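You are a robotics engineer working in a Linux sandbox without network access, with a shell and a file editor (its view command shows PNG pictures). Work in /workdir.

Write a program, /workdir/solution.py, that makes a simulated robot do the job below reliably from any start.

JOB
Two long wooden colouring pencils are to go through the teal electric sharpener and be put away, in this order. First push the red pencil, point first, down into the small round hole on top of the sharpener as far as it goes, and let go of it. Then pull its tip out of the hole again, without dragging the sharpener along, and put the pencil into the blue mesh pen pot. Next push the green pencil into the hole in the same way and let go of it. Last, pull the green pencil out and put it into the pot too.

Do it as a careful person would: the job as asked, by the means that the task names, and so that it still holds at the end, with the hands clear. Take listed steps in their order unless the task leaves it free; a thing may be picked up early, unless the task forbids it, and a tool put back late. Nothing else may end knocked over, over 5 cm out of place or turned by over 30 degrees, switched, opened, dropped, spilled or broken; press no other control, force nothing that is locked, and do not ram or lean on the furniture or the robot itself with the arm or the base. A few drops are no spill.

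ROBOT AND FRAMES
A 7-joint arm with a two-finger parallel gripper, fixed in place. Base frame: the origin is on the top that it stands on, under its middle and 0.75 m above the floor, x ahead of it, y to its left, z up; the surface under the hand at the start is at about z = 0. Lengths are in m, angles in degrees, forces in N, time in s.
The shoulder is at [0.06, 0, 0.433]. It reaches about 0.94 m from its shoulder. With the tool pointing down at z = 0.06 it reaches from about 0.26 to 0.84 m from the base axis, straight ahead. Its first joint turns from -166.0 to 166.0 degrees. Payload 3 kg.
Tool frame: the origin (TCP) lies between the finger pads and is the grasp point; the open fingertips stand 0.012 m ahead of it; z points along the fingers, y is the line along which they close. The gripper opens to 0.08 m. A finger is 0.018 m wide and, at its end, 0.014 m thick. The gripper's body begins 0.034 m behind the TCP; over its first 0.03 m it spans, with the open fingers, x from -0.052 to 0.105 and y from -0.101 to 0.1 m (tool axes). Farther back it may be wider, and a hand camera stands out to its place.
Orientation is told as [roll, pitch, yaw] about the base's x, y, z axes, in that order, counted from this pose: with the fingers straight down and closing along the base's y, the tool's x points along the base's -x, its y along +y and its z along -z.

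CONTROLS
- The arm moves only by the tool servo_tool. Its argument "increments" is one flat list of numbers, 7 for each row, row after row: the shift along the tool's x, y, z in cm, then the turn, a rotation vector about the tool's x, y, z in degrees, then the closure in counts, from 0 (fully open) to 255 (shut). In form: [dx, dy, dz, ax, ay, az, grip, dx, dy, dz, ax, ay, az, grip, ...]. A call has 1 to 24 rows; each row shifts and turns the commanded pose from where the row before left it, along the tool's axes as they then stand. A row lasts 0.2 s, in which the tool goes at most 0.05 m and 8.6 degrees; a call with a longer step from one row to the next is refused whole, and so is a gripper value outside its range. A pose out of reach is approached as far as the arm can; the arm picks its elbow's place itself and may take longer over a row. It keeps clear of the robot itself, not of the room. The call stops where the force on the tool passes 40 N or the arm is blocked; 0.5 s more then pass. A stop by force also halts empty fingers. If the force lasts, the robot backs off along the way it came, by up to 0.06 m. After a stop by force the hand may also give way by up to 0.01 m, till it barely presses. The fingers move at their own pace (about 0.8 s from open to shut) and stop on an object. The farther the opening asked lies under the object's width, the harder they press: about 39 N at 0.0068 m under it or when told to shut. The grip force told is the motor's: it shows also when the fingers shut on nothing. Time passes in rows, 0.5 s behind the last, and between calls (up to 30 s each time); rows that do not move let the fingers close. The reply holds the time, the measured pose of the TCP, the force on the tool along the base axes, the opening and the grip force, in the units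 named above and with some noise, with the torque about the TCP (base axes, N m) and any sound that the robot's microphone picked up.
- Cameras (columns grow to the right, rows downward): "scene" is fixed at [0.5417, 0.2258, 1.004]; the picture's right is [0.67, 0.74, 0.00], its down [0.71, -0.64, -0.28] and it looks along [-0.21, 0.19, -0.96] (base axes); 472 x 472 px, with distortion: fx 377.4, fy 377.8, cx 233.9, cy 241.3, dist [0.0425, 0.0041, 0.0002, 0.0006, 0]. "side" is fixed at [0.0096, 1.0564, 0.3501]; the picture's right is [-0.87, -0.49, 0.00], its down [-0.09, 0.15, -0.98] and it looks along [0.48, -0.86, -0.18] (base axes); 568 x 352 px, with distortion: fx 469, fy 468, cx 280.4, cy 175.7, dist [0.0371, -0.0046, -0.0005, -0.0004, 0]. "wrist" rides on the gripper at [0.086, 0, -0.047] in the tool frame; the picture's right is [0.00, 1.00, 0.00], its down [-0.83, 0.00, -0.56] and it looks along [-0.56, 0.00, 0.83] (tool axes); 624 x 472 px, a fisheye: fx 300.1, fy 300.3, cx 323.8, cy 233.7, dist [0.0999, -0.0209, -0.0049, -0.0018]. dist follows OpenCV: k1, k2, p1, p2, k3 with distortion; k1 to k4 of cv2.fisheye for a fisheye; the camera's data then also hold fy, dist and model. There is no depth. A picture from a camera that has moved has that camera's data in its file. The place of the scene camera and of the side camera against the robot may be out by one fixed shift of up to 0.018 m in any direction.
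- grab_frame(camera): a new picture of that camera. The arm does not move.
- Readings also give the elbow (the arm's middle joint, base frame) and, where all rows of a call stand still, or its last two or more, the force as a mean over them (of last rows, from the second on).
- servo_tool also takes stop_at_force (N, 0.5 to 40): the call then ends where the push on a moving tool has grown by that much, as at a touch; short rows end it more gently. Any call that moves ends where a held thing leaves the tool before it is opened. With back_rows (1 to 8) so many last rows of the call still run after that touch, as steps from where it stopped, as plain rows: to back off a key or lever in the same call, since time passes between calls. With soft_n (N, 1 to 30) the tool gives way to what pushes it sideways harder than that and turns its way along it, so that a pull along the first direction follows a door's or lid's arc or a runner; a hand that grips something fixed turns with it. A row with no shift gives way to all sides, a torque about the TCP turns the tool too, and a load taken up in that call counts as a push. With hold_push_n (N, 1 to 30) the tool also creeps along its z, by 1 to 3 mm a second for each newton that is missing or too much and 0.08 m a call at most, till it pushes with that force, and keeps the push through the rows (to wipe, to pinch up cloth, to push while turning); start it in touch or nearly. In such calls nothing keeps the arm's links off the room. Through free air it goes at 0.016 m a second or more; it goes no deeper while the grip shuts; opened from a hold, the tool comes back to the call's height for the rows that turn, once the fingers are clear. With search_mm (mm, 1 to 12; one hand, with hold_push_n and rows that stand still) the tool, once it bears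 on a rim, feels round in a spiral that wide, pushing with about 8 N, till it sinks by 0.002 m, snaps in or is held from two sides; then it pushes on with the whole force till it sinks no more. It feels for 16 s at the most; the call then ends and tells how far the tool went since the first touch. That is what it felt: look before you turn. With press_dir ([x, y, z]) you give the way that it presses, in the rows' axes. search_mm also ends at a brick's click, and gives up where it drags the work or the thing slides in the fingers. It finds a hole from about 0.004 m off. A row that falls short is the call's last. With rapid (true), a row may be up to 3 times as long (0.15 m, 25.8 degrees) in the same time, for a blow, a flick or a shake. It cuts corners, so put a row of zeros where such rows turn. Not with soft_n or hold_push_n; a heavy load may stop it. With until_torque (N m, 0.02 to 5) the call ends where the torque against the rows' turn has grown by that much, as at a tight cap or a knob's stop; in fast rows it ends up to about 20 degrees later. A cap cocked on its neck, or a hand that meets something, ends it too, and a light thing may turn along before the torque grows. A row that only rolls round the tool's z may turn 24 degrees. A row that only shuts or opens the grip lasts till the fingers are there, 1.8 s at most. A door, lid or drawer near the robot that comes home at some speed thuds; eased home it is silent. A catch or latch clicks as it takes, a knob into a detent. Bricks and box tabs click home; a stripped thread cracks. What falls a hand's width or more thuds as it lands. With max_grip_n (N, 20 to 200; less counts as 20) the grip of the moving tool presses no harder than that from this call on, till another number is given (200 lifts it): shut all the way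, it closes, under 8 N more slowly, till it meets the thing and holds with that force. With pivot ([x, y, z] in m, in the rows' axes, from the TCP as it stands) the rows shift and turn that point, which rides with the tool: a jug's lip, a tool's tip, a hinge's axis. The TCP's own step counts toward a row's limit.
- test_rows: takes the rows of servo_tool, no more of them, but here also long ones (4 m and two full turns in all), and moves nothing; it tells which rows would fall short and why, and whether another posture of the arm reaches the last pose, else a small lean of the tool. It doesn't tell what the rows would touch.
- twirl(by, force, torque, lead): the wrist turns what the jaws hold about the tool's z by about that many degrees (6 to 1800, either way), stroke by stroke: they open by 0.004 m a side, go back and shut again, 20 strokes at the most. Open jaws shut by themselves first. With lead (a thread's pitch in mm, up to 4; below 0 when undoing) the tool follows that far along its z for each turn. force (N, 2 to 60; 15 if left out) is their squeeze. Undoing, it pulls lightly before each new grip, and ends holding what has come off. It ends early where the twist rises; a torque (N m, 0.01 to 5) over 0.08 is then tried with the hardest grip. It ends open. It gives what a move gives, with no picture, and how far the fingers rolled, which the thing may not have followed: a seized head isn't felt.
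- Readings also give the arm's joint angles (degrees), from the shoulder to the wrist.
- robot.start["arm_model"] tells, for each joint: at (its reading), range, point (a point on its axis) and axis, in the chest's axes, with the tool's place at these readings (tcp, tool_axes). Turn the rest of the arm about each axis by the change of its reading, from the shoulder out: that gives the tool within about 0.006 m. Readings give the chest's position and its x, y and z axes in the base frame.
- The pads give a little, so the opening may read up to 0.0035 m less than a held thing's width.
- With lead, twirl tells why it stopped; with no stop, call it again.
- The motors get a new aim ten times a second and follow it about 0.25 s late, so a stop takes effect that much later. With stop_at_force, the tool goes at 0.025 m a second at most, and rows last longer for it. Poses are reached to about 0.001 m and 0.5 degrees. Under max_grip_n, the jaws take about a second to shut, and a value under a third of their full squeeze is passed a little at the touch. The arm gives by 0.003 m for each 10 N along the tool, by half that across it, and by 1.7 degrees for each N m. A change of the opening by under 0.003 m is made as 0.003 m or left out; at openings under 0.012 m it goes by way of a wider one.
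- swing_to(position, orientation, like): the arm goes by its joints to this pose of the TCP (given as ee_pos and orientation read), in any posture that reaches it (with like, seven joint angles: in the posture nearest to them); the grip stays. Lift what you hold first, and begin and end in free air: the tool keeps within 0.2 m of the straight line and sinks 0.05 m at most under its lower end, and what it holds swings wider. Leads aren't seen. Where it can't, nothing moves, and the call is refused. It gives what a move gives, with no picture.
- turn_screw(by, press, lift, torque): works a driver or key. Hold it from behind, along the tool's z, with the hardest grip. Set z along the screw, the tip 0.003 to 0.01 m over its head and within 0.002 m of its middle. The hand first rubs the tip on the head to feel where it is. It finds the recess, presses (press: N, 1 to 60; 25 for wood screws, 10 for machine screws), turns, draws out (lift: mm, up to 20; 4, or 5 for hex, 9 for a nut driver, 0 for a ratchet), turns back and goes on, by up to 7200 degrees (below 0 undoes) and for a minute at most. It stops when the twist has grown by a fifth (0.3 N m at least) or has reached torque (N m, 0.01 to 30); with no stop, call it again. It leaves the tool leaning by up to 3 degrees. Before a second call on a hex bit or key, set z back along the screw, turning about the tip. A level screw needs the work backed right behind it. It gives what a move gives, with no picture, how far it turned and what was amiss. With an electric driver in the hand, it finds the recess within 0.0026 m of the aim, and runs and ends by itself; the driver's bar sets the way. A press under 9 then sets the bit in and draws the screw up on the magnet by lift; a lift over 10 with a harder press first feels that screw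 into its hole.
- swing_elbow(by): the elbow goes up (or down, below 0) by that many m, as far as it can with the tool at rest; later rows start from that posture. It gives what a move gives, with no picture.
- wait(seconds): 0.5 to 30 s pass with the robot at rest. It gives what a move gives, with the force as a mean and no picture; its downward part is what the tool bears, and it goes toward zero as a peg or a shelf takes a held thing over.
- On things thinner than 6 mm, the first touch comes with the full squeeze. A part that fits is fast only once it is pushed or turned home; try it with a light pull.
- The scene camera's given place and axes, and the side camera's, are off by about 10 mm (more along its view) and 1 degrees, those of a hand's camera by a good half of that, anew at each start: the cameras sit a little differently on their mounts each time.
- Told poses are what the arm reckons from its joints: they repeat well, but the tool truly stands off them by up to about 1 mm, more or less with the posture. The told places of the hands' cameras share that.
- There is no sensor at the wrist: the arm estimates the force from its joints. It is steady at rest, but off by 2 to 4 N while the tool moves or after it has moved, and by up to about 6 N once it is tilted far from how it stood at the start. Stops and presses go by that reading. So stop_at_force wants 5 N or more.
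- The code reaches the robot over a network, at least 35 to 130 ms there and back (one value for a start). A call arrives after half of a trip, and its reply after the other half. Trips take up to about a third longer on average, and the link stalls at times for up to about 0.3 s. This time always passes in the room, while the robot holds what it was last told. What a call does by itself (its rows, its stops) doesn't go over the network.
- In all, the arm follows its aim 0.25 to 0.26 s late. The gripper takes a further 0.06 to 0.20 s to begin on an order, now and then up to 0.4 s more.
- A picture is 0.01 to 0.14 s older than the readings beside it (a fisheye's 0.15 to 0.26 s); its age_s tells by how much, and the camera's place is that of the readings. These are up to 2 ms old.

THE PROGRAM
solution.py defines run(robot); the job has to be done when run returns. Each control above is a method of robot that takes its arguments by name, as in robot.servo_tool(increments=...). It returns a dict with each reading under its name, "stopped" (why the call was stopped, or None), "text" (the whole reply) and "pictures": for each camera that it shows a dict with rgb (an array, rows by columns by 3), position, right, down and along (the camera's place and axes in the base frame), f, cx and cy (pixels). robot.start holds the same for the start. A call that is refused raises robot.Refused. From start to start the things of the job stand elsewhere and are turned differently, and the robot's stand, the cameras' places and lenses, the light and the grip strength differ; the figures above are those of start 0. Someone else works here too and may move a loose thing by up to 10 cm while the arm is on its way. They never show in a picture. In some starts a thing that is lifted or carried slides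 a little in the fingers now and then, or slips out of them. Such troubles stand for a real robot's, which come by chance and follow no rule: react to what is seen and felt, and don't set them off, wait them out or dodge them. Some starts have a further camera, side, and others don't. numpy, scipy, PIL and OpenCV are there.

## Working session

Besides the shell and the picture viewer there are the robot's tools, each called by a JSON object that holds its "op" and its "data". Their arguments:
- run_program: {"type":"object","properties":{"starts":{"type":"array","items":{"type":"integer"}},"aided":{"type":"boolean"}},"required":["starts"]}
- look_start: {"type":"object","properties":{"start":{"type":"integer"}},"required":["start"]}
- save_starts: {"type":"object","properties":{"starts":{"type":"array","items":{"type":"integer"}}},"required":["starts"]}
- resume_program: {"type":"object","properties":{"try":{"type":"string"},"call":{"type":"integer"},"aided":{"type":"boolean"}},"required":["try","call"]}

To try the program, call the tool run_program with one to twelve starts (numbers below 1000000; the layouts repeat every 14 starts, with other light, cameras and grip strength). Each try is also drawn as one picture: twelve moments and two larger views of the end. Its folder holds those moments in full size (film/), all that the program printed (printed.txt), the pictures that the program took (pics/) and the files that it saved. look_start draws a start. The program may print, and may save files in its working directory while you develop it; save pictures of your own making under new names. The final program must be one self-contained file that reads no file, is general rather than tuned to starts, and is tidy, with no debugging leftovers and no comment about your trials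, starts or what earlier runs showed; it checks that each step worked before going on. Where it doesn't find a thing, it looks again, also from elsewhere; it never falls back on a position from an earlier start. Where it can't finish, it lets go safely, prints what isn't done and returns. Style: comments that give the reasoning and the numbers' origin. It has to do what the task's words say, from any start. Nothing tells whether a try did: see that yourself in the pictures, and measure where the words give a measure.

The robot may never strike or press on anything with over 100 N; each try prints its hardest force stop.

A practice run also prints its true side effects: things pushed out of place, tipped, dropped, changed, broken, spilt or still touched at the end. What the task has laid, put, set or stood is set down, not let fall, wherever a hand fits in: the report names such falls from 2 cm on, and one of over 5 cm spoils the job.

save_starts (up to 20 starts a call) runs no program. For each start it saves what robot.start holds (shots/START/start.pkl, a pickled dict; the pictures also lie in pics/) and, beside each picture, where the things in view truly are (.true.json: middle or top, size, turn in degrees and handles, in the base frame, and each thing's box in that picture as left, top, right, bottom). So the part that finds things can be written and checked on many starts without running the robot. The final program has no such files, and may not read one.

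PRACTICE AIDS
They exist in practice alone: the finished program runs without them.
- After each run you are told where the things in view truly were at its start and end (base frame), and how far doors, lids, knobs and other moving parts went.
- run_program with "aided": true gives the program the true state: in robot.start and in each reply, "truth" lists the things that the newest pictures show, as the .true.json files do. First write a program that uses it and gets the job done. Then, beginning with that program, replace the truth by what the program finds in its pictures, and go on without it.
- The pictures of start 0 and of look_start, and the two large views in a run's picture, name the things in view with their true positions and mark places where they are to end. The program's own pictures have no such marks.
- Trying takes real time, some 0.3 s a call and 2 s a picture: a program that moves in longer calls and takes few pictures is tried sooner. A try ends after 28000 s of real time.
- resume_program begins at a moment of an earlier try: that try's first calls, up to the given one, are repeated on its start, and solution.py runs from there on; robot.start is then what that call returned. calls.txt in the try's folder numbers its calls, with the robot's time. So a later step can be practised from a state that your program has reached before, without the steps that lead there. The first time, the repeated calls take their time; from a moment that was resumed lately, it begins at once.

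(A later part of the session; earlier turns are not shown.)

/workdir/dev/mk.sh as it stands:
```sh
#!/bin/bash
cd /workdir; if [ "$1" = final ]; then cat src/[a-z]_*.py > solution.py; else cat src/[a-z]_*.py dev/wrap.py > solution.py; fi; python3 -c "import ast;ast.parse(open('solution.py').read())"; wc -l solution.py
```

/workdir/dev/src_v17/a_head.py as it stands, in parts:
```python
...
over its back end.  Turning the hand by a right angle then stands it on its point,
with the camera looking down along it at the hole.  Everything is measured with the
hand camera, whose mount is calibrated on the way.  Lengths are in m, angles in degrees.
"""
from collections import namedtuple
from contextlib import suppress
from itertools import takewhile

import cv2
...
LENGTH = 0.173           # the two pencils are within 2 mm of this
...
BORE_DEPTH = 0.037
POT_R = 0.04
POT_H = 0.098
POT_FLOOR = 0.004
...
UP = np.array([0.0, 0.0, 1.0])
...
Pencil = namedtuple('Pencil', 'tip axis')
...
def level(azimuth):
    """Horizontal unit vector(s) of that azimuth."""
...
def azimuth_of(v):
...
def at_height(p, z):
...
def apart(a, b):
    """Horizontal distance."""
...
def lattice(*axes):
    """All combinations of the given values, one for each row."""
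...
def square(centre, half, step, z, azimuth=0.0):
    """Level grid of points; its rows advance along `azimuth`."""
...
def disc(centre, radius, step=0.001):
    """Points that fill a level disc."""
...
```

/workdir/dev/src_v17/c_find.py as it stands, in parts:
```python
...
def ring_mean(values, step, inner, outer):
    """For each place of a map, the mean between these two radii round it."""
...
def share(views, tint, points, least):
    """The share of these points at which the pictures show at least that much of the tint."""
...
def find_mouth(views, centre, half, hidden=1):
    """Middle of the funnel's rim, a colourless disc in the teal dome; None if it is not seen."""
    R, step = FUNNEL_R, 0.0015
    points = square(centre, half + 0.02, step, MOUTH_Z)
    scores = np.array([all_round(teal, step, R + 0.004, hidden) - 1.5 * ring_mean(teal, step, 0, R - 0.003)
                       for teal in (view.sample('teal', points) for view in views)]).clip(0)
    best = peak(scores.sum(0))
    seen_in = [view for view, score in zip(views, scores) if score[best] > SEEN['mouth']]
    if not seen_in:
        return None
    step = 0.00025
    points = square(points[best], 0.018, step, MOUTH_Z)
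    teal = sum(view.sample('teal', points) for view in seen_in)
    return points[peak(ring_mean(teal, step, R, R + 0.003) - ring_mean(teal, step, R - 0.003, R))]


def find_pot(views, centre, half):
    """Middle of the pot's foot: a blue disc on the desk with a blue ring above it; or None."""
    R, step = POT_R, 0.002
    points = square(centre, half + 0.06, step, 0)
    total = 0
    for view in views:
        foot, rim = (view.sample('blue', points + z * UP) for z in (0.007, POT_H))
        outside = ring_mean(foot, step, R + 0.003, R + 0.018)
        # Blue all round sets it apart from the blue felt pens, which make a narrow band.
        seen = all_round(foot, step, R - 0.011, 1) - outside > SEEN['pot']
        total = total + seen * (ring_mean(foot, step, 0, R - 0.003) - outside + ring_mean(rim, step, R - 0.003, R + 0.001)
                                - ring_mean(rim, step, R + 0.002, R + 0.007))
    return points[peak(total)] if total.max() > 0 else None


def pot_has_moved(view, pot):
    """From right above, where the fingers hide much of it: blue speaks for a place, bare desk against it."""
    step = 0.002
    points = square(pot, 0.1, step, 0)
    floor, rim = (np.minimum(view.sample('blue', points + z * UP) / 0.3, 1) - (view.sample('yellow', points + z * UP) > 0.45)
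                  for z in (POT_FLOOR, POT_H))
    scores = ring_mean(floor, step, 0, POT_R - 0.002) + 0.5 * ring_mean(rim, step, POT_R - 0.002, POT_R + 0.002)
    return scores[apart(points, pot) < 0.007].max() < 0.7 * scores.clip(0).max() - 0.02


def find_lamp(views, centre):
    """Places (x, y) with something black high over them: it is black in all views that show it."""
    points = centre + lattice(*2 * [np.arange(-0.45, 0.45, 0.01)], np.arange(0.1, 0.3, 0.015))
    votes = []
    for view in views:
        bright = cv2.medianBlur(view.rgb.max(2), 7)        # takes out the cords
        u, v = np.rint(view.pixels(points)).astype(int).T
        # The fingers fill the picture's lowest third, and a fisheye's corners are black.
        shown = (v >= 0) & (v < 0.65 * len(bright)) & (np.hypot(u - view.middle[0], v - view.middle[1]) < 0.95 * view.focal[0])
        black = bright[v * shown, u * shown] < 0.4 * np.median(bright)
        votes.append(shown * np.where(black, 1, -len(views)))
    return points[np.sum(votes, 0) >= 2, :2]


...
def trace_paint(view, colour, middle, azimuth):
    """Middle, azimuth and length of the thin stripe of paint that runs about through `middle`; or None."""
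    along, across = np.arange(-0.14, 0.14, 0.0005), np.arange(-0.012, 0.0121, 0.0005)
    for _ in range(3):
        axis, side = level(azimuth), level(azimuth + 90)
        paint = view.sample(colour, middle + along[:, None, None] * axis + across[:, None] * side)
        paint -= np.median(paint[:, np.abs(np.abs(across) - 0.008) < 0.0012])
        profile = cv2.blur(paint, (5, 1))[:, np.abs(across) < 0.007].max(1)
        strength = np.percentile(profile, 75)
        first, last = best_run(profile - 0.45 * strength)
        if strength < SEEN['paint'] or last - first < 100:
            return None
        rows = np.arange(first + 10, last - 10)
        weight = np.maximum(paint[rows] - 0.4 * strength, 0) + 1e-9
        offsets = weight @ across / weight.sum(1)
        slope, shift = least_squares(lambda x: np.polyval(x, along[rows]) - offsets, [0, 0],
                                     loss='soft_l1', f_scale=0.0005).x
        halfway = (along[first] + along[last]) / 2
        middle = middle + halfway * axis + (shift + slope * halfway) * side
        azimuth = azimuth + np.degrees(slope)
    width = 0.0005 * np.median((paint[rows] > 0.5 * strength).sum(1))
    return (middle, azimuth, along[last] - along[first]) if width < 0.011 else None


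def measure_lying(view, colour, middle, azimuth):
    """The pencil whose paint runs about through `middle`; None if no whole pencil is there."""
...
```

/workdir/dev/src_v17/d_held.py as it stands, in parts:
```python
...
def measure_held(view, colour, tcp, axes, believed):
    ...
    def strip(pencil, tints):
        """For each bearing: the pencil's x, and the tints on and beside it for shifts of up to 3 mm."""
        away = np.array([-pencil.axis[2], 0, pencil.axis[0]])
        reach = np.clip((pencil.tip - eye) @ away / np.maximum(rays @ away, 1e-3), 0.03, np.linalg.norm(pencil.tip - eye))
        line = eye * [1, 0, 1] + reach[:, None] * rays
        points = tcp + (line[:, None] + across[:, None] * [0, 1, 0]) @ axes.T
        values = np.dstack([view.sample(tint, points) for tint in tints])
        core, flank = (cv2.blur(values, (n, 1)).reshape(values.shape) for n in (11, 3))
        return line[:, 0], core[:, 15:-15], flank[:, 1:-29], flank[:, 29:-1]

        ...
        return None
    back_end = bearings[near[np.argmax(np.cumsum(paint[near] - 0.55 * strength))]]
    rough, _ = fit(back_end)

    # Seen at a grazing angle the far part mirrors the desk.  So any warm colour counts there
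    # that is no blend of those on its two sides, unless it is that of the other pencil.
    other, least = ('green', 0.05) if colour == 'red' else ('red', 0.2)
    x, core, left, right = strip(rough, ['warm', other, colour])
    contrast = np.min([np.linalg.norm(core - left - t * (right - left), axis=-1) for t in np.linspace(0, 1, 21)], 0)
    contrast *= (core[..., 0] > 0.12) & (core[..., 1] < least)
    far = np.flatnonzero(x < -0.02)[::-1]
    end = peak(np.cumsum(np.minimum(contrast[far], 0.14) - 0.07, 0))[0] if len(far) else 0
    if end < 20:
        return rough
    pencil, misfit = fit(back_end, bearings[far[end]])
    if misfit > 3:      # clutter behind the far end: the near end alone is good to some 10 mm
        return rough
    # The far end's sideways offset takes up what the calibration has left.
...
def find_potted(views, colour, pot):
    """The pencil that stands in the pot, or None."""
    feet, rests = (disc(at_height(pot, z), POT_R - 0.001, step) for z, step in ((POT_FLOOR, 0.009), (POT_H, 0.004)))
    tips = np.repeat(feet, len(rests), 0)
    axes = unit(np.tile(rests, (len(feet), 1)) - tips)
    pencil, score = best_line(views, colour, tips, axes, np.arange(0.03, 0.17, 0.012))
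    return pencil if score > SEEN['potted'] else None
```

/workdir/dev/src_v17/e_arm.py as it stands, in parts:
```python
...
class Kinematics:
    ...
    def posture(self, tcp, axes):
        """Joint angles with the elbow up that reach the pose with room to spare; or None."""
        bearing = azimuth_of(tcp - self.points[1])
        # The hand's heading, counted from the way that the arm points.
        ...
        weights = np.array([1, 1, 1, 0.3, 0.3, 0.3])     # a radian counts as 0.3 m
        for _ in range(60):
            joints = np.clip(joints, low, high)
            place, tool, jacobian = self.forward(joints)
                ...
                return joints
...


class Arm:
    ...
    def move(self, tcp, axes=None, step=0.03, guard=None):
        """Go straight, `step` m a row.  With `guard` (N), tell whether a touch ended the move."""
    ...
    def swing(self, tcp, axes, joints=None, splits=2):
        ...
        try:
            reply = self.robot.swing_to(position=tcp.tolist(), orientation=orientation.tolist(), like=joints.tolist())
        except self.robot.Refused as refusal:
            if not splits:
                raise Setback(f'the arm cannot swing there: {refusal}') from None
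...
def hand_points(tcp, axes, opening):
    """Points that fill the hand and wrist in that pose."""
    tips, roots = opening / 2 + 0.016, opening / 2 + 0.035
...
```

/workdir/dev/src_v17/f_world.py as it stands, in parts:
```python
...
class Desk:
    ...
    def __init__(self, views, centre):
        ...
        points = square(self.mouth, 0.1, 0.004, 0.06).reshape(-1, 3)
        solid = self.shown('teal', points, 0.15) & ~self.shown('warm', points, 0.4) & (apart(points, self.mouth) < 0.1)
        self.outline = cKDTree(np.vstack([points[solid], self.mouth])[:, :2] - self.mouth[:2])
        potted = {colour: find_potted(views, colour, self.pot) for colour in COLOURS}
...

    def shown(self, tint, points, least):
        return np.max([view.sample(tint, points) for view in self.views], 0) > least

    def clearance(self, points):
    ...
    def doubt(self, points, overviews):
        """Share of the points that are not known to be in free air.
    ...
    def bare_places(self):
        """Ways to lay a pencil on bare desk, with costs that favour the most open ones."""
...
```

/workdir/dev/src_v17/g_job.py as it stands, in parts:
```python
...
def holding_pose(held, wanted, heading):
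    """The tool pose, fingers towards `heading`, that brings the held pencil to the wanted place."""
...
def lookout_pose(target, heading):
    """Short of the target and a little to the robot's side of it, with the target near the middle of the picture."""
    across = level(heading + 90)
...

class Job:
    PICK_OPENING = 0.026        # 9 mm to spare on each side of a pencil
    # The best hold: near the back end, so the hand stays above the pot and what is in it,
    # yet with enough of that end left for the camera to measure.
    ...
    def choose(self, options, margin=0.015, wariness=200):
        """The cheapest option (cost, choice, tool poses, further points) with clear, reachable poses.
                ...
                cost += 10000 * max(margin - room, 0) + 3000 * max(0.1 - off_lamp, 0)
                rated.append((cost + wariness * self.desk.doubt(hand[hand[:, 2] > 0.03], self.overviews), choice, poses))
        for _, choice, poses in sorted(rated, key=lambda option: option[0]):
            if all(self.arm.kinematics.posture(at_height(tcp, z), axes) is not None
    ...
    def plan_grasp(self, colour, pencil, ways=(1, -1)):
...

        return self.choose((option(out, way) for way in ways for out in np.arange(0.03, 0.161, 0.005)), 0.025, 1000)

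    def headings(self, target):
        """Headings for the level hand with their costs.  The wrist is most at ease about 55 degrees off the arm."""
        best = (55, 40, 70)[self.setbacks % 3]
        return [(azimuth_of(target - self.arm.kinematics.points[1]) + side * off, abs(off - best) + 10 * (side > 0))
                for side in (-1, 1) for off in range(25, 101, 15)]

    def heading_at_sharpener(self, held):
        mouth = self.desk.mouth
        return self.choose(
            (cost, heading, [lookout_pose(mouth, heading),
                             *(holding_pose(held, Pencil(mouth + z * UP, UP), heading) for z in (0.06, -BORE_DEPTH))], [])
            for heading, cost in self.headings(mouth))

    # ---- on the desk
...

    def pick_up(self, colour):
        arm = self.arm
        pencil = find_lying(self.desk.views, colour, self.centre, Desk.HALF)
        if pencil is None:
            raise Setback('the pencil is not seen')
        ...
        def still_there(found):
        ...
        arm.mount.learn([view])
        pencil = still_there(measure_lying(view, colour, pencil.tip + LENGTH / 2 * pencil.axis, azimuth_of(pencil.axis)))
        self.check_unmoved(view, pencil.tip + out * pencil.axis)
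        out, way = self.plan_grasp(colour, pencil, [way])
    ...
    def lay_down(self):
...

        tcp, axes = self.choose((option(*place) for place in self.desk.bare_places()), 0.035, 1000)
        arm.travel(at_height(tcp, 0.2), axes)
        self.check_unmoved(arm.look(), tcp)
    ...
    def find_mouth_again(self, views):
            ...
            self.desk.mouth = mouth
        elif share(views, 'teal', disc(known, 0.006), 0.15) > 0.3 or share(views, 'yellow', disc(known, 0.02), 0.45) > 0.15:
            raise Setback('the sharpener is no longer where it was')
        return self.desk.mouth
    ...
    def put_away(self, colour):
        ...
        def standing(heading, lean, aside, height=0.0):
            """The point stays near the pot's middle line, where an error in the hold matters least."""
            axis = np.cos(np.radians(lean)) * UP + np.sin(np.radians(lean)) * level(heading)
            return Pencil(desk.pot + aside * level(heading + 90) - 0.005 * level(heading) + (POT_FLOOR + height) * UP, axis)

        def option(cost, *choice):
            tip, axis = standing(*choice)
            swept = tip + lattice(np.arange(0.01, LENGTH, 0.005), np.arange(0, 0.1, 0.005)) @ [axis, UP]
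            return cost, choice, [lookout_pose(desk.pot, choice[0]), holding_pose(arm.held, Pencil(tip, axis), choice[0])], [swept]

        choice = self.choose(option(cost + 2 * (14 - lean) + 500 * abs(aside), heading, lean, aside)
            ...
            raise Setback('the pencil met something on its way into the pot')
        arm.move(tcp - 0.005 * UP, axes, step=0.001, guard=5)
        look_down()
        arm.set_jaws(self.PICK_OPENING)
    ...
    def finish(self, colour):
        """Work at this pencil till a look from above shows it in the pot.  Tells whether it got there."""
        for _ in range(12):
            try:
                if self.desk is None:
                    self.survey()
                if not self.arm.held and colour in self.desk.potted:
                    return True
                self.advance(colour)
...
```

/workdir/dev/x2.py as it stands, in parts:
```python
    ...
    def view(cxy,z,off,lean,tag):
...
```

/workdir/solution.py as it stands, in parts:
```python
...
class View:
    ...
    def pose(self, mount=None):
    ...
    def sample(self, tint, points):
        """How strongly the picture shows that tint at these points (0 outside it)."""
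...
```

```bash
cd /workdir && python3 - <<'E'
import re
def sub(f, old, new):
    s = open('src/'+f).read()
    assert s.count(old) == 1, (f, old, s.count(old))
    open('src/'+f, 'w').write(s.replace(old, new))

# ---- head
sub('a_head.py', '''with the camera looking down along it at the hole.  Everything is measured with the
hand camera, whose mount is calibrated on the way.  Lengths are in m, angles in degrees.
"""''', '''with the camera looking down along it at the hole.  Everything is measured with the
hand camera, whose mount is calibrated on the way.

Things may be moved and a pencil may slide or drop, so each step is checked by sight
or by feel.  When a check fails, the desk is surveyed anew and the job goes on from
wherever the pencil is.  Lengths are in m, angles in degrees, forces in N.
"""''')

# ---- find
sub('c_find.py', '''        total = total + seen * (ring_mean(foot, step, 0, R - 0.003) - outside + ring_mean(rim, step, R - 0.003, R + 0.001)
                                - ring_mean(rim, step, R + 0.002, R + 0.007))
''', '''        ring = ring_mean(rim, step, R - 0.003, R + 0.001) - ring_mean(rim, step, R + 0.002, R + 0.007)
        total = total + seen * (ring_mean(foot, step, 0, R - 0.003) - outside + ring)
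''')
sub('c_find.py', '''    floor, rim = (np.minimum(view.sample('blue', points + z * UP) / 0.3, 1) - (view.sample('yellow', points + z * UP) > 0.45)
                  for z in (POT_FLOOR, POT_H))
''', '''    floor, rim = (np.minimum(view.sample('blue', p) / 0.3, 1) - (view.sample('yellow', p) > 0.45)
                  for p in (points + POT_FLOOR * UP, points + POT_H * UP))
''')
sub('c_find.py', '''        shown = (v >= 0) & (v < 0.65 * len(bright)) & (np.hypot(u - view.middle[0], v - view.middle[1]) < 0.95 * view.focal[0])
''', '''        in_lens = np.hypot(u - view.middle[0], v - view.middle[1]) < 0.95 * view.focal[0]
        shown = in_lens & (v >= 0) & (v < 0.65 * len(bright))
''')
sub('c_find.py', '''    step = 0.00025
    points = square(points[best]''', '''    step = 0.00025      # then finely, by the step from metal to teal at the rim
    points = square(points[best]''')
sub('c_find.py', '''    for _ in range(3):
        axis, side = level(azimuth)''', '''    for _ in range(3):      # each round straightens the strip onto the line found in the last
        axis, side = level(azimuth)''')
sub('c_find.py', '''    return (middle, azimuth, along[last] - along[first]) if width < 0.011 else None
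''', '''    return (middle, azimuth, along[last] - along[first]) if width < 0.011 else None     # wider: a felt pen
''')

# ---- held
sub('d_held.py', '''        reach = np.clip((pencil.tip - eye) @ away / np.maximum(rays @ away, 1e-3), 0.03, np.linalg.norm(pencil.tip - eye))
''', '''        to_tip = pencil.tip - eye
        reach = np.clip(to_tip @ away / np.maximum(rays @ away, 1e-3), 0.03, np.linalg.norm(to_tip))
''')
sub('d_held.py', '''    contrast = np.min([np.linalg.norm(core - left - t * (right - left), axis=-1) for t in np.linspace(0, 1, 21)], 0)
''', '''    blends = [left + t * (right - left) for t in np.linspace(0, 1, 21)]
    contrast = np.linalg.norm(core - blends, axis=-1).min(0)
''')
sub('d_held.py', '''    feet, rests = (disc(at_height(pot, z), POT_R - 0.001, step) for z, step in ((POT_FLOOR, 0.009), (POT_H, 0.004)))
''', '''    # It runs from some point of the floor through some point of the opening.
    feet = disc(at_height(pot, POT_FLOOR), POT_R - 0.001, 0.009)
    rests = disc(at_height(pot, POT_H), POT_R - 0.001, 0.004)
''')

# ---- arm
sub('e_arm.py', '''            reply = self.robot.swing_to(position=tcp.tolist(), orientation=orientation.tolist(), like=joints.tolist())
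''', '''            reply = self.robot.swing_to(position=tcp.tolist(), orientation=orientation.tolist(),
                                        like=joints.tolist())
''')
sub('e_arm.py', '''        for _ in range(60):
            joints = np.clip''', '''        for _ in range(60):     # damped least squares
            joints = np.clip''')
sub('e_arm.py', '''    """Points that fill the hand and wrist in that pose."""''',
 '''    """Points that fill the hand and wrist in that pose, by the gripper's given sizes."""''')

# ---- desk
sub('f_world.py', '''        solid = self.shown('teal', points, 0.15) & ~self.shown('warm', points, 0.4) & (apart(points, self.mouth) < 0.1)
''', '''        points = points[apart(points, self.mouth) < 0.1]
        solid = self.shown('teal', points, 0.15) & ~self.shown('warm', points, 0.4)
''')
sub('f_world.py', '''    def shown(self, tint, points, least):
''', '''    def shown(self, tint, points, least):
        """At which of the points some view shows at least that much of the tint."""
''')

# ---- job
sub('g_job.py', '''    """Short of the target and a little to the robot's side of it, with the target near the middle of the picture."""''',
 '''    """Short of the target and a little to the robot's side of it, with the camera facing it."""''')
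sub('g_job.py', '''                rated.append((cost + wariness * self.desk.doubt(hand[hand[:, 2] > 0.03], self.overviews), choice, poses))
''', '''                cost += wariness * self.desk.doubt(hand[hand[:, 2] > 0.03], self.overviews)
                rated.append((cost, choice, poses))
''')
sub('g_job.py', '''        return self.choose((option(out, way) for way in ways for out in np.arange(0.03, 0.161, 0.005)), 0.025, 1000)
''', '''        options = (option(out, way) for way in ways for out in np.arange(0.03, 0.161, 0.005))
        return self.choose(options, margin=0.025, wariness=1000)
''')
sub('g_job.py', '''        """Headings for the level hand with their costs.  The wrist is most at ease about 55 degrees off the arm."""
        best = (55, 40, 70)[self.setbacks % 3]
        return [(azimuth_of(target - self.arm.kinematics.points[1]) + side * off, abs(off - best) + 10 * (side > 0))
                for side in (-1, 1) for off in range(25, 101, 15)]
''', '''        """Headings for the level hand, with their costs."""
        # The wrist is farthest from its limits about 55 degrees off the arm; a setback varies that.
        best = (55, 40, 70)[self.setbacks % 3]
        bearing = azimuth_of(target - self.arm.kinematics.points[1])
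        return [(bearing + side * off, abs(off - best) + 10 * (side > 0))
                for side in (-1, 1) for off in range(25, 101, 15)]
''')
sub('g_job.py', '''        mouth = self.desk.mouth
        return self.choose(
            (cost, heading, [lookout_pose(mouth, heading),
                             *(holding_pose(held, Pencil(mouth + z * UP, UP), heading) for z in (0.06, -BORE_DEPTH))], [])
            for heading, cost in self.headings(mouth))
''', '''        """From which side the hand can hold the pencil over the hole, and at its bottom."""
        mouth = self.desk.mouth

        def option(heading, cost):
            poses = [holding_pose(held, Pencil(mouth + z * UP, UP), heading) for z in (0.06, -BORE_DEPTH)]
            return cost, heading, [lookout_pose(mouth, heading), *poses], []

        return self.choose(option(*pair) for pair in self.headings(mouth))
''')
sub('g_job.py', '''    def pick_up(self, colour):
        arm = self.arm
''', '''    def pick_up(self, colour):
        """Take the pencil from the desk, looking again at three heights on the way down."""
        arm = self.arm
''')
sub('g_job.py', '''        pencil = still_there(measure_lying(view, colour, pencil.tip + LENGTH / 2 * pencil.axis, azimuth_of(pencil.axis)))
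''', '''        middle = pencil.tip + LENGTH / 2 * pencil.axis
        pencil = still_there(measure_lying(view, colour, middle, azimuth_of(pencil.axis)))
''')
sub('g_job.py', '''        tcp, axes = self.choose((option(*place) for place in self.desk.bare_places()), 0.035, 1000)
''', '''        tcp, axes = self.choose((option(*place) for place in self.desk.bare_places()), margin=0.035, wariness=1000)
''')
sub('g_job.py', '''        elif share(views, 'teal', disc(known, 0.006), 0.15) > 0.3 or share(views, 'yellow', disc(known, 0.02), 0.45) > 0.15:
            raise Setback''', '''        elif (share(views, 'teal', disc(known, 0.006), 0.15) > 0.3              # dome in place of the hole
              or share(views, 'yellow', disc(known, 0.02), 0.45) > 0.15):       # desk in place of the dome
            raise Setback''')
sub('g_job.py', '''            return Pencil(desk.pot + aside * level(heading + 90) - 0.005 * level(heading) + (POT_FLOOR + height) * UP, axis)
''', '''            foot = desk.pot + aside * level(heading + 90) - 0.005 * level(heading)
            return Pencil(foot + (POT_FLOOR + height) * UP, axis)
''')
sub('g_job.py', '''        def option(cost, *choice):
            tip, axis = standing(*choice)
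            swept = tip + lattice(np.arange(0.01, LENGTH, 0.005), np.arange(0, 0.1, 0.005)) @ [axis, UP]
            return cost, choice, [lookout_pose(desk.pot, choice[0]), holding_pose(arm.held, Pencil(tip, axis), choice[0])], [swept]
''', '''        def option(cost, heading, lean, aside):
            pencil = standing(heading, lean, aside)
            # All that the pencil passes through on its way down has to be clear as well.
            swept = pencil.tip + lattice(np.arange(0.01, LENGTH, 0.005), np.arange(0, 0.1, 0.005)) @ [pencil.axis, UP]
            poses = [lookout_pose(desk.pot, heading), holding_pose(arm.held, pencil, heading)]
            return cost, (heading, lean, aside), poses, [swept]
''')
sub('g_job.py', '''        arm.move(tcp - 0.005 * UP, axes, step=0.001, guard=5)
''', '''        arm.move(tcp - 0.005 * UP, axes, step=0.001, guard=5)       # till the point rests on the floor
''')
sub('g_job.py', '''                if not self.arm.held and colour in self.desk.potted:
''', '''                if colour in self.sharpened and colour in self.desk.potted and not self.arm.held:
''')
sub('g_job.py', '''        for _ in range(12):
            try:''', '''        for _ in range(12):     # two or three rounds do when nothing goes wrong
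            try:''')
sub('g_job.py', '''class Job:
    PICK_OPENING''', '''class Job:
    """The steps of the job, and what is known of its progress."""
    PICK_OPENING''')
E
dev/mk.sh final; awk 'length>116{print FILENAME":"FNR": "length}' src/*.py; python3 - <<'E'
import ast,re
s=open('/workdir/solution.py').read(); t=ast.parse(s)
names=[n.name for n in ast.walk(t) if isinstance(n,(ast.FunctionDef,ast.ClassDef))]+[x.id for n in t.body if isinstance(n,ast.Assign) for x in n.targets]+[a.asname or a.name for n in t.body if isinstance(n,(ast.Import,ast.ImportFrom)) for a in n.names]
print([n for n in names if len(re.findall(r'\b'+n+r'\b',s))<2])
L=s.split('\n')
for n in t.body:
    if isinstance(n,(ast.FunctionDef,ast.ClassDef)):
        i=n.lineno-2
        if not(L[i]=='' and (L[i-1]=='' or L[i-1].startswith('# ---'))): print('blank',n.name)
E
tail -c 200 solution.py | cat -A | tail -3
```

```text
1211 solution.py
src/g_job.py:365: 118
['run']
    print(f'Not done: the {colour} pencil is not in the pot.')$
    if job.sharpened == set(potted) == set(COLOURS):$
        print('Both pencils have been through the sharpener and stand in the pot.')$
```

```bash
cd /workdir && python3 - <<'E'
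s=open('src/g_job.py').read()
old='''            swept = pencil.tip + lattice(np.arange(0.01, LENGTH, 0.005), np.arange(0, 0.1, 0.005)) @ [pencil.axis, UP]
'''
new='''            along_and_up = lattice(np.arange(0.01, LENGTH, 0.005), np.arange(0, 0.1, 0.005))
            swept = pencil.tip + along_and_up @ [pencil.axis, UP]
'''
assert old in s
open('src/g_job.py','w').write(s.replace(old,new))
E
dev/mk.sh
```

```text
1256 solution.py
```

{"op": "run_program", "data": {"starts": [28,29,30,31,32,33,34,35,50,37,38,39], "aided": true}}

```text
start 28: the program ran to its end; ended at 247 s after 169 calls; force stops 0; side effects: none; picture: runs/018_start28/film.png
truly, at the start (base frame, m): blunt colouring pencil middle [0.569, 0.365, 0.004], turned -135.0 degrees; sharpener's mouth top [0.472, 0.18, 0.08], turned -135.0 degrees; pen pot middle [0.612, 0.579, 0.049], turned -166.0 degrees; colouring pencil middle [0.256, 0.309, 0.004], turned -135.0 degrees; electric pencil sharpener middle [0.485, 0.167, 0.059], turned -135.0 degrees; shavings tray middle [0.463, 0.189, 0.027], turned -135.0 degrees; felt pen cap middle [0.392, 0.107, 0.006], turned -49.0 degrees; left lamp head middle [0.658, -0.081, 0.332], turned to 0.0 degrees (shut 0.0, open -35.0); felt pen middle [0.327, 0.107, 0.006], turned -48.0 degrees; felt pen middle [0.317, 0.116, 0.006], turned -48.0 degrees; wine felt pen middle [0.306, 0.125, 0.006], turned 42.0 degrees; felt pen middle [0.297, 0.136, 0.006], turned -48.0 degrees; felt pen middle [0.337, 0.095, 0.006], turned -48.0 degrees; lime felt pen middle [0.346, 0.084, 0.006], turned -49.0 degrees; forest felt pen middle [0.365, 0.064, 0.006], turned -49.0 degrees; sky felt pen middle [0.376, 0.056, 0.006], turned -49.0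 degrees
truly, at the end (base frame, m): blunt colouring pencil middle [0.609, 0.593, 0.073], turned -4.0 degrees; sharpener's mouth top [0.472, 0.18, 0.08], turned -135.0 degrees; pen pot middle [0.612, 0.579, 0.049], turned -166.0 degrees; colouring pencil middle [0.599, 0.592, 0.077], turned -16.0 degrees; left lamp head middle [0.658, -0.081, 0.332], turned to 0.0 degrees (shut 0.0, open -35.0); electric pencil sharpener middle [0.485, 0.167, 0.059], turned -135.0 degrees; shavings tray middle [0.463, 0.189, 0.027], turned -135.0 degrees
truly, parts that move: left lamp head turns from 0 (shut) to -35 (open) degrees: 0 at the start, 0 to 0 on the way, 0 at the end; left table drawer slides from 0 (shut) to 320 (open) mm: 0 at the start, 0 to 0 on the way, 0 at the end
Both pencils have been through the sharpener and stand in the pot.
 calls 169

start 29: the program ran to its end; ended at 250 s after 169 calls; force stops 0; side effects: none; picture: runs/018_start29/film.png
truly, at the start (base frame, m): blunt colouring pencil middle [0.604, 0.329, 0.004], turned -135.0 degrees; sharpener's mouth top [0.495, 0.14, 0.08], turned -87.0 degrees; pen pot middle [0.518, 0.547, 0.049], turned 9.0 degrees; colouring pencil middle [0.292, 0.274, 0.004], turned -135.0 degrees; felt pen middle [0.333, 0.101, 0.006], turned -48.0 degrees; wine felt pen middle [0.341, 0.09, 0.006], turned 42.0 degrees; electric pencil sharpener middle [0.513, 0.141, 0.059], turned -87.0 degrees; felt pen middle [0.352, 0.081, 0.006], turned -48.0 degrees
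truly, at the end (base frame, m): blunt colouring pencil middle [0.518, 0.561, 0.074], turned -3.0 degrees; sharpener's mouth top [0.495, 0.14, 0.08], turned -87.0 degrees; pen pot middle [0.518, 0.547, 0.049], turned 9.0 degrees; colouring pencil middle [0.528, 0.564, 0.077], turned 20.0 degrees; electric pencil sharpener middle [0.513, 0.141, 0.059], turned -87.0 degrees; shavings tray middle [0.482, 0.139, 0.027], turned -87.0 degrees
truly, parts that move: left lamp head turns from 0 (shut) to -35 (open) degrees: 0 at the start, 0 to 0 on the way, 0 at the end
Both pencils have been through the sharpener and stand in the pot.
 calls 169

start 30: the program ran to its end; ended at 267 s after 173 calls; force stops 0; side effects: none; picture: runs/018_start30/film.png
truly, at the start (base frame, m): blunt colouring pencil middle [0.604, 0.4, 0.004], turned -135.0 degrees; sharpener's mouth top [0.539, 0.198, 0.08], turned 58.0 degrees; pen pot middle [0.638, 0.607, 0.049], turned -89.0 degrees; colouring pencil middle [0.292, 0.345, 0.004], turned -135.0 degrees; electric pencil sharpener middle [0.524, 0.207, 0.059], turned 58.0 degrees; left lamp head middle [0.694, -0.045, 0.332], turned to 0.0 degrees (shut 0.0, open -35.0); shavings tray middle [0.55, 0.191, 0.027], turned 58.0 degrees; felt pen cap middle [0.427, 0.142, 0.006], turned -49.0 degrees; sky felt pen middle [0.411, 0.092, 0.006], turned -49.0 degrees; magenta felt pen cap middle [0.487, 0.082, 0.006], turned -50.0 degrees; navy felt pen middle [0.42, 0.082, 0.006], turned 41.0 degrees; forest felt pen middle [0.4, 0.1, 0.006], turned -49.0 degrees; felt pen middle [0.432, 0.071, 0.006], turned -49.0 degrees; raspberry felt pen middle [0.442, 0.062, 0.006], turned -50.0 degrees; lime felt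 pen middle [0.381, 0.12, 0.006], turned -49.0 degrees; felt pen middle [0.372, 0.13, 0.006], turned -48.0 degrees
truly, at the end (base frame, m): blunt colouring pencil middle [0.64, 0.622, 0.074], turned -20.0 degrees; sharpener's mouth top [0.539, 0.198, 0.08], turned 58.0 degrees; pen pot middle [0.638, 0.607, 0.049], turned -89.0 degrees; colouring pencil middle [0.632, 0.621, 0.075], turned 75.0 degrees; left lamp head middle [0.694, -0.045, 0.332], turned to 0.0 degrees (shut 0.0, open -35.0); electric pencil sharpener middle [0.524, 0.207, 0.059], turned 58.0 degrees; shavings tray middle [0.55, 0.191, 0.027], turned 58.0 degrees
truly, parts that move: left lamp head turns from 0 (shut) to -35 (open) degrees: 0 at the start, 0 to 0 on the way, 0 at the end; left table drawer slides from 0 (shut) to 320 (open) mm: 0 at the start, 0 to 0 on the way, 0 at the end
Both pencils have been through the sharpener and stand in the pot.
 calls 173

start 31: the program ran to its end; ended at 323 s after 206 calls; force stops 0; side effects: none; picture: runs/018_start31/film.png
truly, at the start (base frame, m): blunt colouring pencil middle [0.604, 0.4, 0.004], turned -135.0 degrees; sharpener's mouth top [0.549, 0.251, 0.08], turned 126.0 degrees; pen pot middle [0.641, 0.609, 0.049], turned -174.0 degrees; colouring pencil middle [0.292, 0.345, 0.004], turned -135.0 degrees; electric pencil sharpener middle [0.535, 0.24, 0.059], turned 126.0 degrees; felt pen middle [0.333, 0.171, 0.006], turned -48.0 degrees
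truly, at the end (base frame, m): blunt colouring pencil middle [0.649, 0.622, 0.074], turned 35.0 degrees; sharpener's mouth top [0.549, 0.251, 0.08], turned 126.0 degrees; pen pot middle [0.641, 0.609, 0.049], turned -174.0 degrees; colouring pencil middle [0.64, 0.624, 0.076], turned 31.0 degrees; left lamp head middle [0.694, -0.045, 0.332], turned to 0.0 degrees (shut 0.0, open -35.0); electric pencil sharpener middle [0.535, 0.24, 0.059], turned 126.0 degrees; shavings tray middle [0.56, 0.259, 0.027], turned 126.0 degrees
truly, parts that move: left lamp head turns from 0 (shut) to -35 (open) degrees: 0 at the start, 0 to 0 on the way, 0 at the end; left table drawer slides from 0 (shut) to 320 (open) mm: 0 at the start, 0 to 0 on the way, 0 at the end
Both pencils have been through the sharpener and stand in the pot.
 calls 206

start 32: the program ran to its end; ended at 360 s after 221 calls; force stops 0; side effects: none; picture: runs/018_start32/film.png
truly, at the start (base frame, m): blunt colouring pencil middle [0.604, 0.4, 0.004], turned -135.0 degrees; sharpener's mouth top [0.516, 0.229, 0.08], turned -87.0 degrees; pen pot middle [0.491, 0.395, 0.049], turned 76.0 degrees; colouring pencil middle [0.292, 0.345, 0.004], turned -135.0 degrees; felt pen middle [0.333, 0.171, 0.006], turned -48.0 degrees; wine felt pen middle [0.341, 0.16, 0.006], turned 42.0 degrees; felt pen cap middle [0.29, 0.133, 0.006], turned -48.0 degrees; felt pen middle [0.352, 0.151, 0.006], turned -48.0 degrees; wine felt pen cap middle [0.299, 0.122, 0.006], turned 42.0 degrees
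truly, at the end (base frame, m): blunt colouring pencil middle [0.497, 0.408, 0.074], turned -23.0 degrees; sharpener's mouth top [0.516, 0.229, 0.08], turned -87.0 degrees; pen pot middle [0.491, 0.395, 0.049], turned 76.0 degrees; colouring pencil middle [0.489, 0.41, 0.076], turned 17.0 degrees; electric pencil sharpener middle [0.534, 0.23, 0.059], turned -87.0 degrees
truly, parts that move: left lamp head turns from 0 (shut) to -35 (open) degrees: 0 at the start, 0 to 0 on the way, 0 at the end
red pencil: the sharpener has been moved
Both pencils have been through the sharpener and stand in the pot.
 calls 221

start 33: the program ran to its end; ended at 325 s after 211 calls; force stops 0; side effects: none; picture: runs/018_start33/film.png
truly, at the start (base frame, m): blunt colouring pencil middle [0.604, 0.329, 0.004], turned -135.0 degrees; sharpener's mouth top [0.575, 0.174, 0.08], turned -9.0 degrees; pen pot middle [0.486, 0.533, 0.049], turned 61.0 degrees; colouring pencil middle [0.292, 0.274, 0.004], turned -135.0 degrees
truly, at the end (base frame, m): blunt colouring pencil middle [0.479, 0.546, 0.074], turned 44.0 degrees; sharpener's mouth top [0.575, 0.174, 0.08], turned -9.0 degrees; pen pot middle [0.486, 0.533, 0.049], turned 61.0 degrees; colouring pencil middle [0.489, 0.55, 0.076], turned 63.0 degrees; electric pencil sharpener middle [0.577, 0.192, 0.059], turned -9.0 degrees; left lamp head middle [0.694, -0.116, 0.332], turned to 0.0 degrees (shut 0.0, open -35.0); shavings tray middle [0.573, 0.161, 0.027], turned -9.0 degrees
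truly, parts that move: left lamp head turns from 0 (shut) to -35 (open) degrees: 0 at the start, 0 to 0 on the way, 0 at the end; left table drawer slides from 0 (shut) to 320 (open) mm: 0 at the start, 0 to 0 on the way, 0 at the end
Both pencils have been through the sharpener and stand in the pot.
 calls 210

start 34: the program ran to its end; ended at 313 s after 206 calls; force stops 0; side effects: none; picture: runs/018_start34/film.png
truly, at the start (base frame, m): blunt colouring pencil middle [0.604, 0.329, 0.004], turned -135.0 degrees; sharpener's mouth top [0.596, 0.172, 0.08], turned 134.0 degrees; pen pot middle [0.601, 0.57, 0.049], turned 6.0 degrees; colouring pencil middle [0.292, 0.274, 0.004], turned -135.0 degrees; left lamp head middle [0.694, -0.116, 0.332], turned to 0.0 degrees (shut 0.0, open -35.0); felt pen middle [0.497, -0.068, 0.006], turned -51.0 degrees; felt pen middle [0.489, -0.057, 0.006], turned -50.0 degrees; felt pen middle [0.478, -0.049, 0.006], turned -50.0 degrees; felt pen cap middle [0.452, -0.105, 0.006], turned -51.0 degrees; felt pen cap middle [0.444, -0.094, 0.006], turned -50.0 degrees; rust felt pen middle [0.459, -0.047, 0.006], turned -50.0 degrees; felt pen cap middle [0.433, -0.086, 0.006], turned -50.0 degrees; salmon felt pen middle [0.458, -0.03, 0.006], turned -50.0 degrees; magenta felt pen middle [0.443, -0.026, 0.006], turned -50.0 degrees; rust felt pen cap middle [0.504, -0.01, 0.006], turned -50.0 degrees; salmon felt pen cap middle [0.414, -0.068, 0.006], turned -50.0 degrees
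truly, at the end (base frame, m): blunt colouring pencil middle [0.601, 0.584, 0.074], turned 18.0 degrees; sharpener's mouth top [0.596, 0.172, 0.08], turned 134.0 degrees; pen pot middle [0.601, 0.57, 0.049], turned 6.0 degrees; colouring pencil middle [0.592, 0.583, 0.078], turned 52.0 degrees; left lamp head middle [0.694, -0.116, 0.332], turned to 0.0 degrees (shut 0.0, open -35.0); electric pencil sharpener middle [0.583, 0.16, 0.059], turned 134.0 degrees; shavings tray middle [0.605, 0.182, 0.027], turned 134.0 degrees
truly, parts that move: left lamp head turns from 0 (shut) to -35 (open) degrees: 0 at the start, 0 to 0 on the way, 0 at the end; left table drawer slides from 0 (shut) to 320 (open) mm: 0 at the start, 0 to 0 on the way, 0 at the end
Both pencils have been through the sharpener and stand in the pot.
 calls 206

start 35: the program ran to its end; ended at 332 s after 216 calls; force stops 0; side effects: none; picture: runs/018_start35/film.png
truly, at the start (base frame, m): blunt colouring pencil middle [0.604, 0.4, 0.004], turned -135.0 degrees; sharpener's mouth top [0.581, 0.293, 0.08], turned 168.0 degrees; pen pot middle [0.571, 0.595, 0.049], turned -45.0 degrees; colouring pencil middle [0.292, 0.345, 0.004], turned -135.0 degrees; electric pencil sharpener middle [0.577, 0.276, 0.059], turned 168.0 degrees; felt pen middle [0.333, 0.171, 0.006], turned -48.0 degrees; wine felt pen middle [0.341, 0.16, 0.006], turned 42.0 degrees; shavings tray middle [0.583, 0.306, 0.027], turned 168.0 degrees; felt pen middle [0.352, 0.151, 0.006], turned -48.0 degrees; felt pen cap middle [0.428, 0.142, 0.006], turned -49.0 degrees; felt pen middle [0.362, 0.142, 0.006], turned -48.0 degrees; felt pen middle [0.372, 0.13, 0.006], turned -48.0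 degrees; lime felt pen middle [0.381, 0.12, 0.006], turned -49.0 degrees; forest felt pen middle [0.4, 0.1, 0.006], turned -49.0 degrees; sky felt pen middle [0.411, 0.092, 0.006], turned -49.0 degrees; felt pen middle [0.384, 0.104, 0.006], turned -49.0 degrees
truly, at the end (base frame, m): blunt colouring pencil middle [0.568, 0.609, 0.073], turned 35.0 degrees; sharpener's mouth top [0.581, 0.293, 0.08], turned 168.0 degrees; pen pot middle [0.571, 0.595, 0.049], turned -45.0 degrees; colouring pencil middle [0.56, 0.608, 0.076], turned 65.0 degrees; left lamp head middle [0.694, -0.045, 0.332], turned to 0.0 degrees (shut 0.0, open -35.0); electric pencil sharpener middle [0.577, 0.276, 0.059], turned 168.0 degrees; shavings tray middle [0.583, 0.306, 0.027], turned 168.0 degrees
truly, parts that move: left lamp head turns from 0 (shut) to -35 (open) degrees: 0 at the start, 0 to 0 on the way, 0 at the end; left table drawer slides from 0 (shut) to 320 (open) mm: 0 at the start, 0 to 0 on the way, 0 at the end
Both pencils have been through the sharpener and stand in the pot.
 calls 214

start 50: the program ran to its end; ended at 386 s after 263 calls; force stops 0; side effects: none; picture: runs/018_start50/film.png
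truly, at the start (base frame, m): blunt colouring pencil middle [0.604, 0.4, 0.004], turned -135.0 degrees; sharpener's mouth top [0.77, 0.094, 0.08], turned -67.0 degrees; pen pot middle [0.495, 0.562, 0.049], turned -140.0 degrees; colouring pencil middle [0.292, 0.345, 0.004], turned -135.0 degrees; left lamp head middle [0.694, -0.045, 0.332], turned to 0.0 degrees (shut 0.0, open -35.0); felt pen cap middle [0.427, 0.142, 0.006], turned -49.0 degrees; magenta felt pen cap middle [0.487, 0.082, 0.006], turned -50.0 degrees; navy felt pen middle [0.42, 0.082, 0.006], turned 41.0 degrees; sky felt pen middle [0.411, 0.092, 0.006], turned -49.0 degrees; felt pen middle [0.432, 0.071, 0.006], turned -49.0 degrees; forest felt pen middle [0.4, 0.1, 0.006], turned -49.0 degrees; raspberry felt pen middle [0.442, 0.062, 0.006], turned -50.0 degrees; lime felt pen middle [0.381, 0.12, 0.006], turned -49.0 degrees; rust felt pen cap middle [0.504, 0.061, 0.006], turned -50.0 degrees; salmon felt pen middle [0.458, 0.04, 0.006], turned -50.0 degrees; felt pen middle [0.372, 0.13, 0.006], turned -48.0 degrees
truly, at the end (base frame, m): blunt colouring pencil middle [0.491, 0.576, 0.074], turned -26.0 degrees; sharpener's mouth top [0.77, 0.094, 0.08], turned -67.0 degrees; pen pot middle [0.495, 0.562, 0.049], turned -140.0 degrees; colouring pencil middle [0.503, 0.579, 0.077], turned 9.0 degrees; left lamp head middle [0.694, -0.045, 0.332], turned to 0.0 degrees (shut 0.0, open -35.0)
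truly, parts that move: left lamp head turns from 0 (shut) to -35 (open) degrees: 0 at the start, 0 to 0 on the way, 0 at the end; left table drawer slides from 0 (shut) to 320 (open) mm: 0 at the start, 0 to 0 on the way, 0 at the end; left lamp switch turns from -12 (shut) to 12 (open) degrees: 12 at the start, 12 to 12 on the way, 12 at the end
red pencil: the arm fell short of its aim
green pencil: the arm fell short of its aim
Both pencils have been through the sharpener and stand in the pot.
 calls 263

start 37: the program ran to its end; ended at 345 s after 215 calls; force stops 0; side effects: none; picture: runs/018_start37/film.png
truly, at the start (base frame, m): blunt colouring pencil middle [0.569, 0.365, 0.004], turned -135.0 degrees; sharpener's mouth top [0.522, 0.214, 0.08], turned -128.0 degrees; pen pot middle [0.707, 0.373, 0.049], turned 44.0 degrees; colouring pencil middle [0.256, 0.309, 0.004], turned -135.0 degrees; left lamp head middle [0.658, -0.081, 0.332], turned to 0.0 degrees (shut 0.0, open -35.0); electric pencil sharpener middle [0.537, 0.203, 0.059], turned -128.0 degrees; magenta felt pen cap middle [0.452, 0.047, 0.006], turned -50.0 degrees; shavings tray middle [0.512, 0.222, 0.027], turned -127.0 degrees; felt pen cap middle [0.392, 0.107, 0.006], turned -49.0 degrees; rust felt pen cap middle [0.468, 0.025, 0.006], turned -50.0 degrees; raspberry felt pen middle [0.407, 0.027, 0.006], turned -50.0 degrees; felt pen middle [0.396, 0.035, 0.006], turned -49.0 degrees; navy felt pen middle [0.385, 0.046, 0.006], turned 41.0 degrees; sky felt pen middle [0.376, 0.056, 0.006], turned -49.0 degrees; salmon felt pen middle [0.423, 0.005, 0.006], turned -50.0 degrees; eraser middle [0.559, 0.071, 0.006], turned -110.0 degrees
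truly, at the end (base frame, m): blunt colouring pencil middle [0.72, 0.372, 0.074], turned 173.0 degrees; sharpener's mouth top [0.522, 0.214, 0.08], turned -128.0 degrees; pen pot middle [0.707, 0.374, 0.049], turned 44.0 degrees; colouring pencil middle [0.72, 0.364, 0.076], turned -124.0 degrees; left lamp head middle [0.658, -0.081, 0.332], turned to 0.0 degrees (shut 0.0, open -35.0); electric pencil sharpener middle [0.537, 0.203, 0.059], turned -128.0 degrees; shavings tray middle [0.512, 0.222, 0.027], turned -127.0 degrees
truly, parts that move: left lamp head turns from 0 (shut) to -35 (open) degrees: 0 at the start, 0 to 0 on the way, 0 at the end; left table drawer slides from 0 (shut) to 320 (open) mm: 0 at the start, 0 to 0 on the way, 0 at the end
Both pencils have been through the sharpener and stand in the pot.
 calls 215

start 38: the program ran to its end; ended at 331 s after 216 calls; force stops 0; side effects: none; picture: runs/018_start38/film.png
truly, at the start (base frame, m): blunt colouring pencil middle [0.604, 0.4, 0.004], turned -135.0 degrees; sharpener's mouth top [0.597, 0.278, 0.08], turned 40.0 degrees; pen pot middle [0.795, 0.34, 0.049], turned -139.0 degrees; colouring pencil middle [0.292, 0.345, 0.004], turned -135.0 degrees; felt pen cap middle [0.427, 0.142, 0.006], turned -49.0 degrees; lime felt pen middle [0.381, 0.12, 0.006], turned -49.0 degrees; forest felt pen middle [0.4, 0.1, 0.006], turned -49.0 degrees; felt pen middle [0.372, 0.13, 0.006], turned -48.0 degrees; sky felt pen middle [0.411, 0.092, 0.006], turned -49.0 degrees; felt pen middle [0.362, 0.142, 0.006], turned -48.0 degrees; navy felt pen middle [0.42, 0.082, 0.006], turned 41.0 degrees; felt pen middle [0.384, 0.104, 0.006], turned -49.0 degrees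; felt pen middle [0.352, 0.151, 0.006], turned -48.0 degrees; felt pen middle [0.432, 0.071, 0.006], turned -49.0 degrees; wine felt pen middle [0.341, 0.16, 0.006], turned 42.0 degrees; raspberry felt pen middle [0.442, 0.062, 0.006], turned -50.0 degrees
truly, at the end (base frame, m): blunt colouring pencil middle [0.809, 0.337, 0.074], turned -103.0 degrees; sharpener's mouth top [0.597, 0.278, 0.08], turned 40.0 degrees; pen pot middle [0.795, 0.34, 0.049], turned -139.0 degrees; colouring pencil middle [0.807, 0.329, 0.076], turned 176.0 degrees; left lamp head middle [0.694, -0.045, 0.332], turned to 0.0 degrees (shut 0.0, open -35.0); electric pencil sharpener middle [0.586, 0.292, 0.059], turned 40.0 degrees; eraser middle [0.594, 0.106, 0.006], turned -110.0 degrees; shavings tray middle [0.606, 0.268, 0.027], turned 40.0 degrees
truly, parts that move: left lamp head turns from 0 (shut) to -35 (open) degrees: 0 at the start, 0 to 0 on the way, 0 at the end; left lamp switch turns from -12 (shut) to 12 (open) degrees: 12 at the start, 12 to 12 on the way, 12 at the end
Both pencils have been through the sharpener and stand in the pot.
 calls 216

start 39: the program ran to its end; ended at 335 s after 206 calls; force stops 0; side effects: none; picture: runs/018_start39/film.png
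truly, at the start (base frame, m): blunt colouring pencil middle [0.569, 0.365, 0.004], turned -135.0 degrees; sharpener's mouth top [0.553, 0.265, 0.08], turned -177.0 degrees; pen pot middle [0.558, 0.547, 0.049], turned 138.0 degrees; colouring pencil middle [0.256, 0.309, 0.004], turned -135.0 degrees
truly, at the end (base frame, m): blunt colouring pencil middle [0.553, 0.56, 0.074], turned -41.0 degrees; sharpener's mouth top [0.553, 0.265, 0.08], turned -177.0 degrees; pen pot middle [0.558, 0.547, 0.049], turned 138.0 degrees; colouring pencil middle [0.544, 0.558, 0.077], turned 27.0 degrees; left lamp head middle [0.658, -0.081, 0.332], turned to 0.0 degrees (shut 0.0, open -35.0); electric pencil sharpener middle [0.554, 0.247, 0.059], turned -177.0 degrees; shavings tray middle [0.552, 0.278, 0.027], turned -177.0 degrees
truly, parts that move: left lamp head turns from 0 (shut) to -35 (open) degrees: 0 at the start, 0 to 0 on the way, 0 at the end
Both pencils have been through the sharpener and stand in the pot.
 calls 206
```

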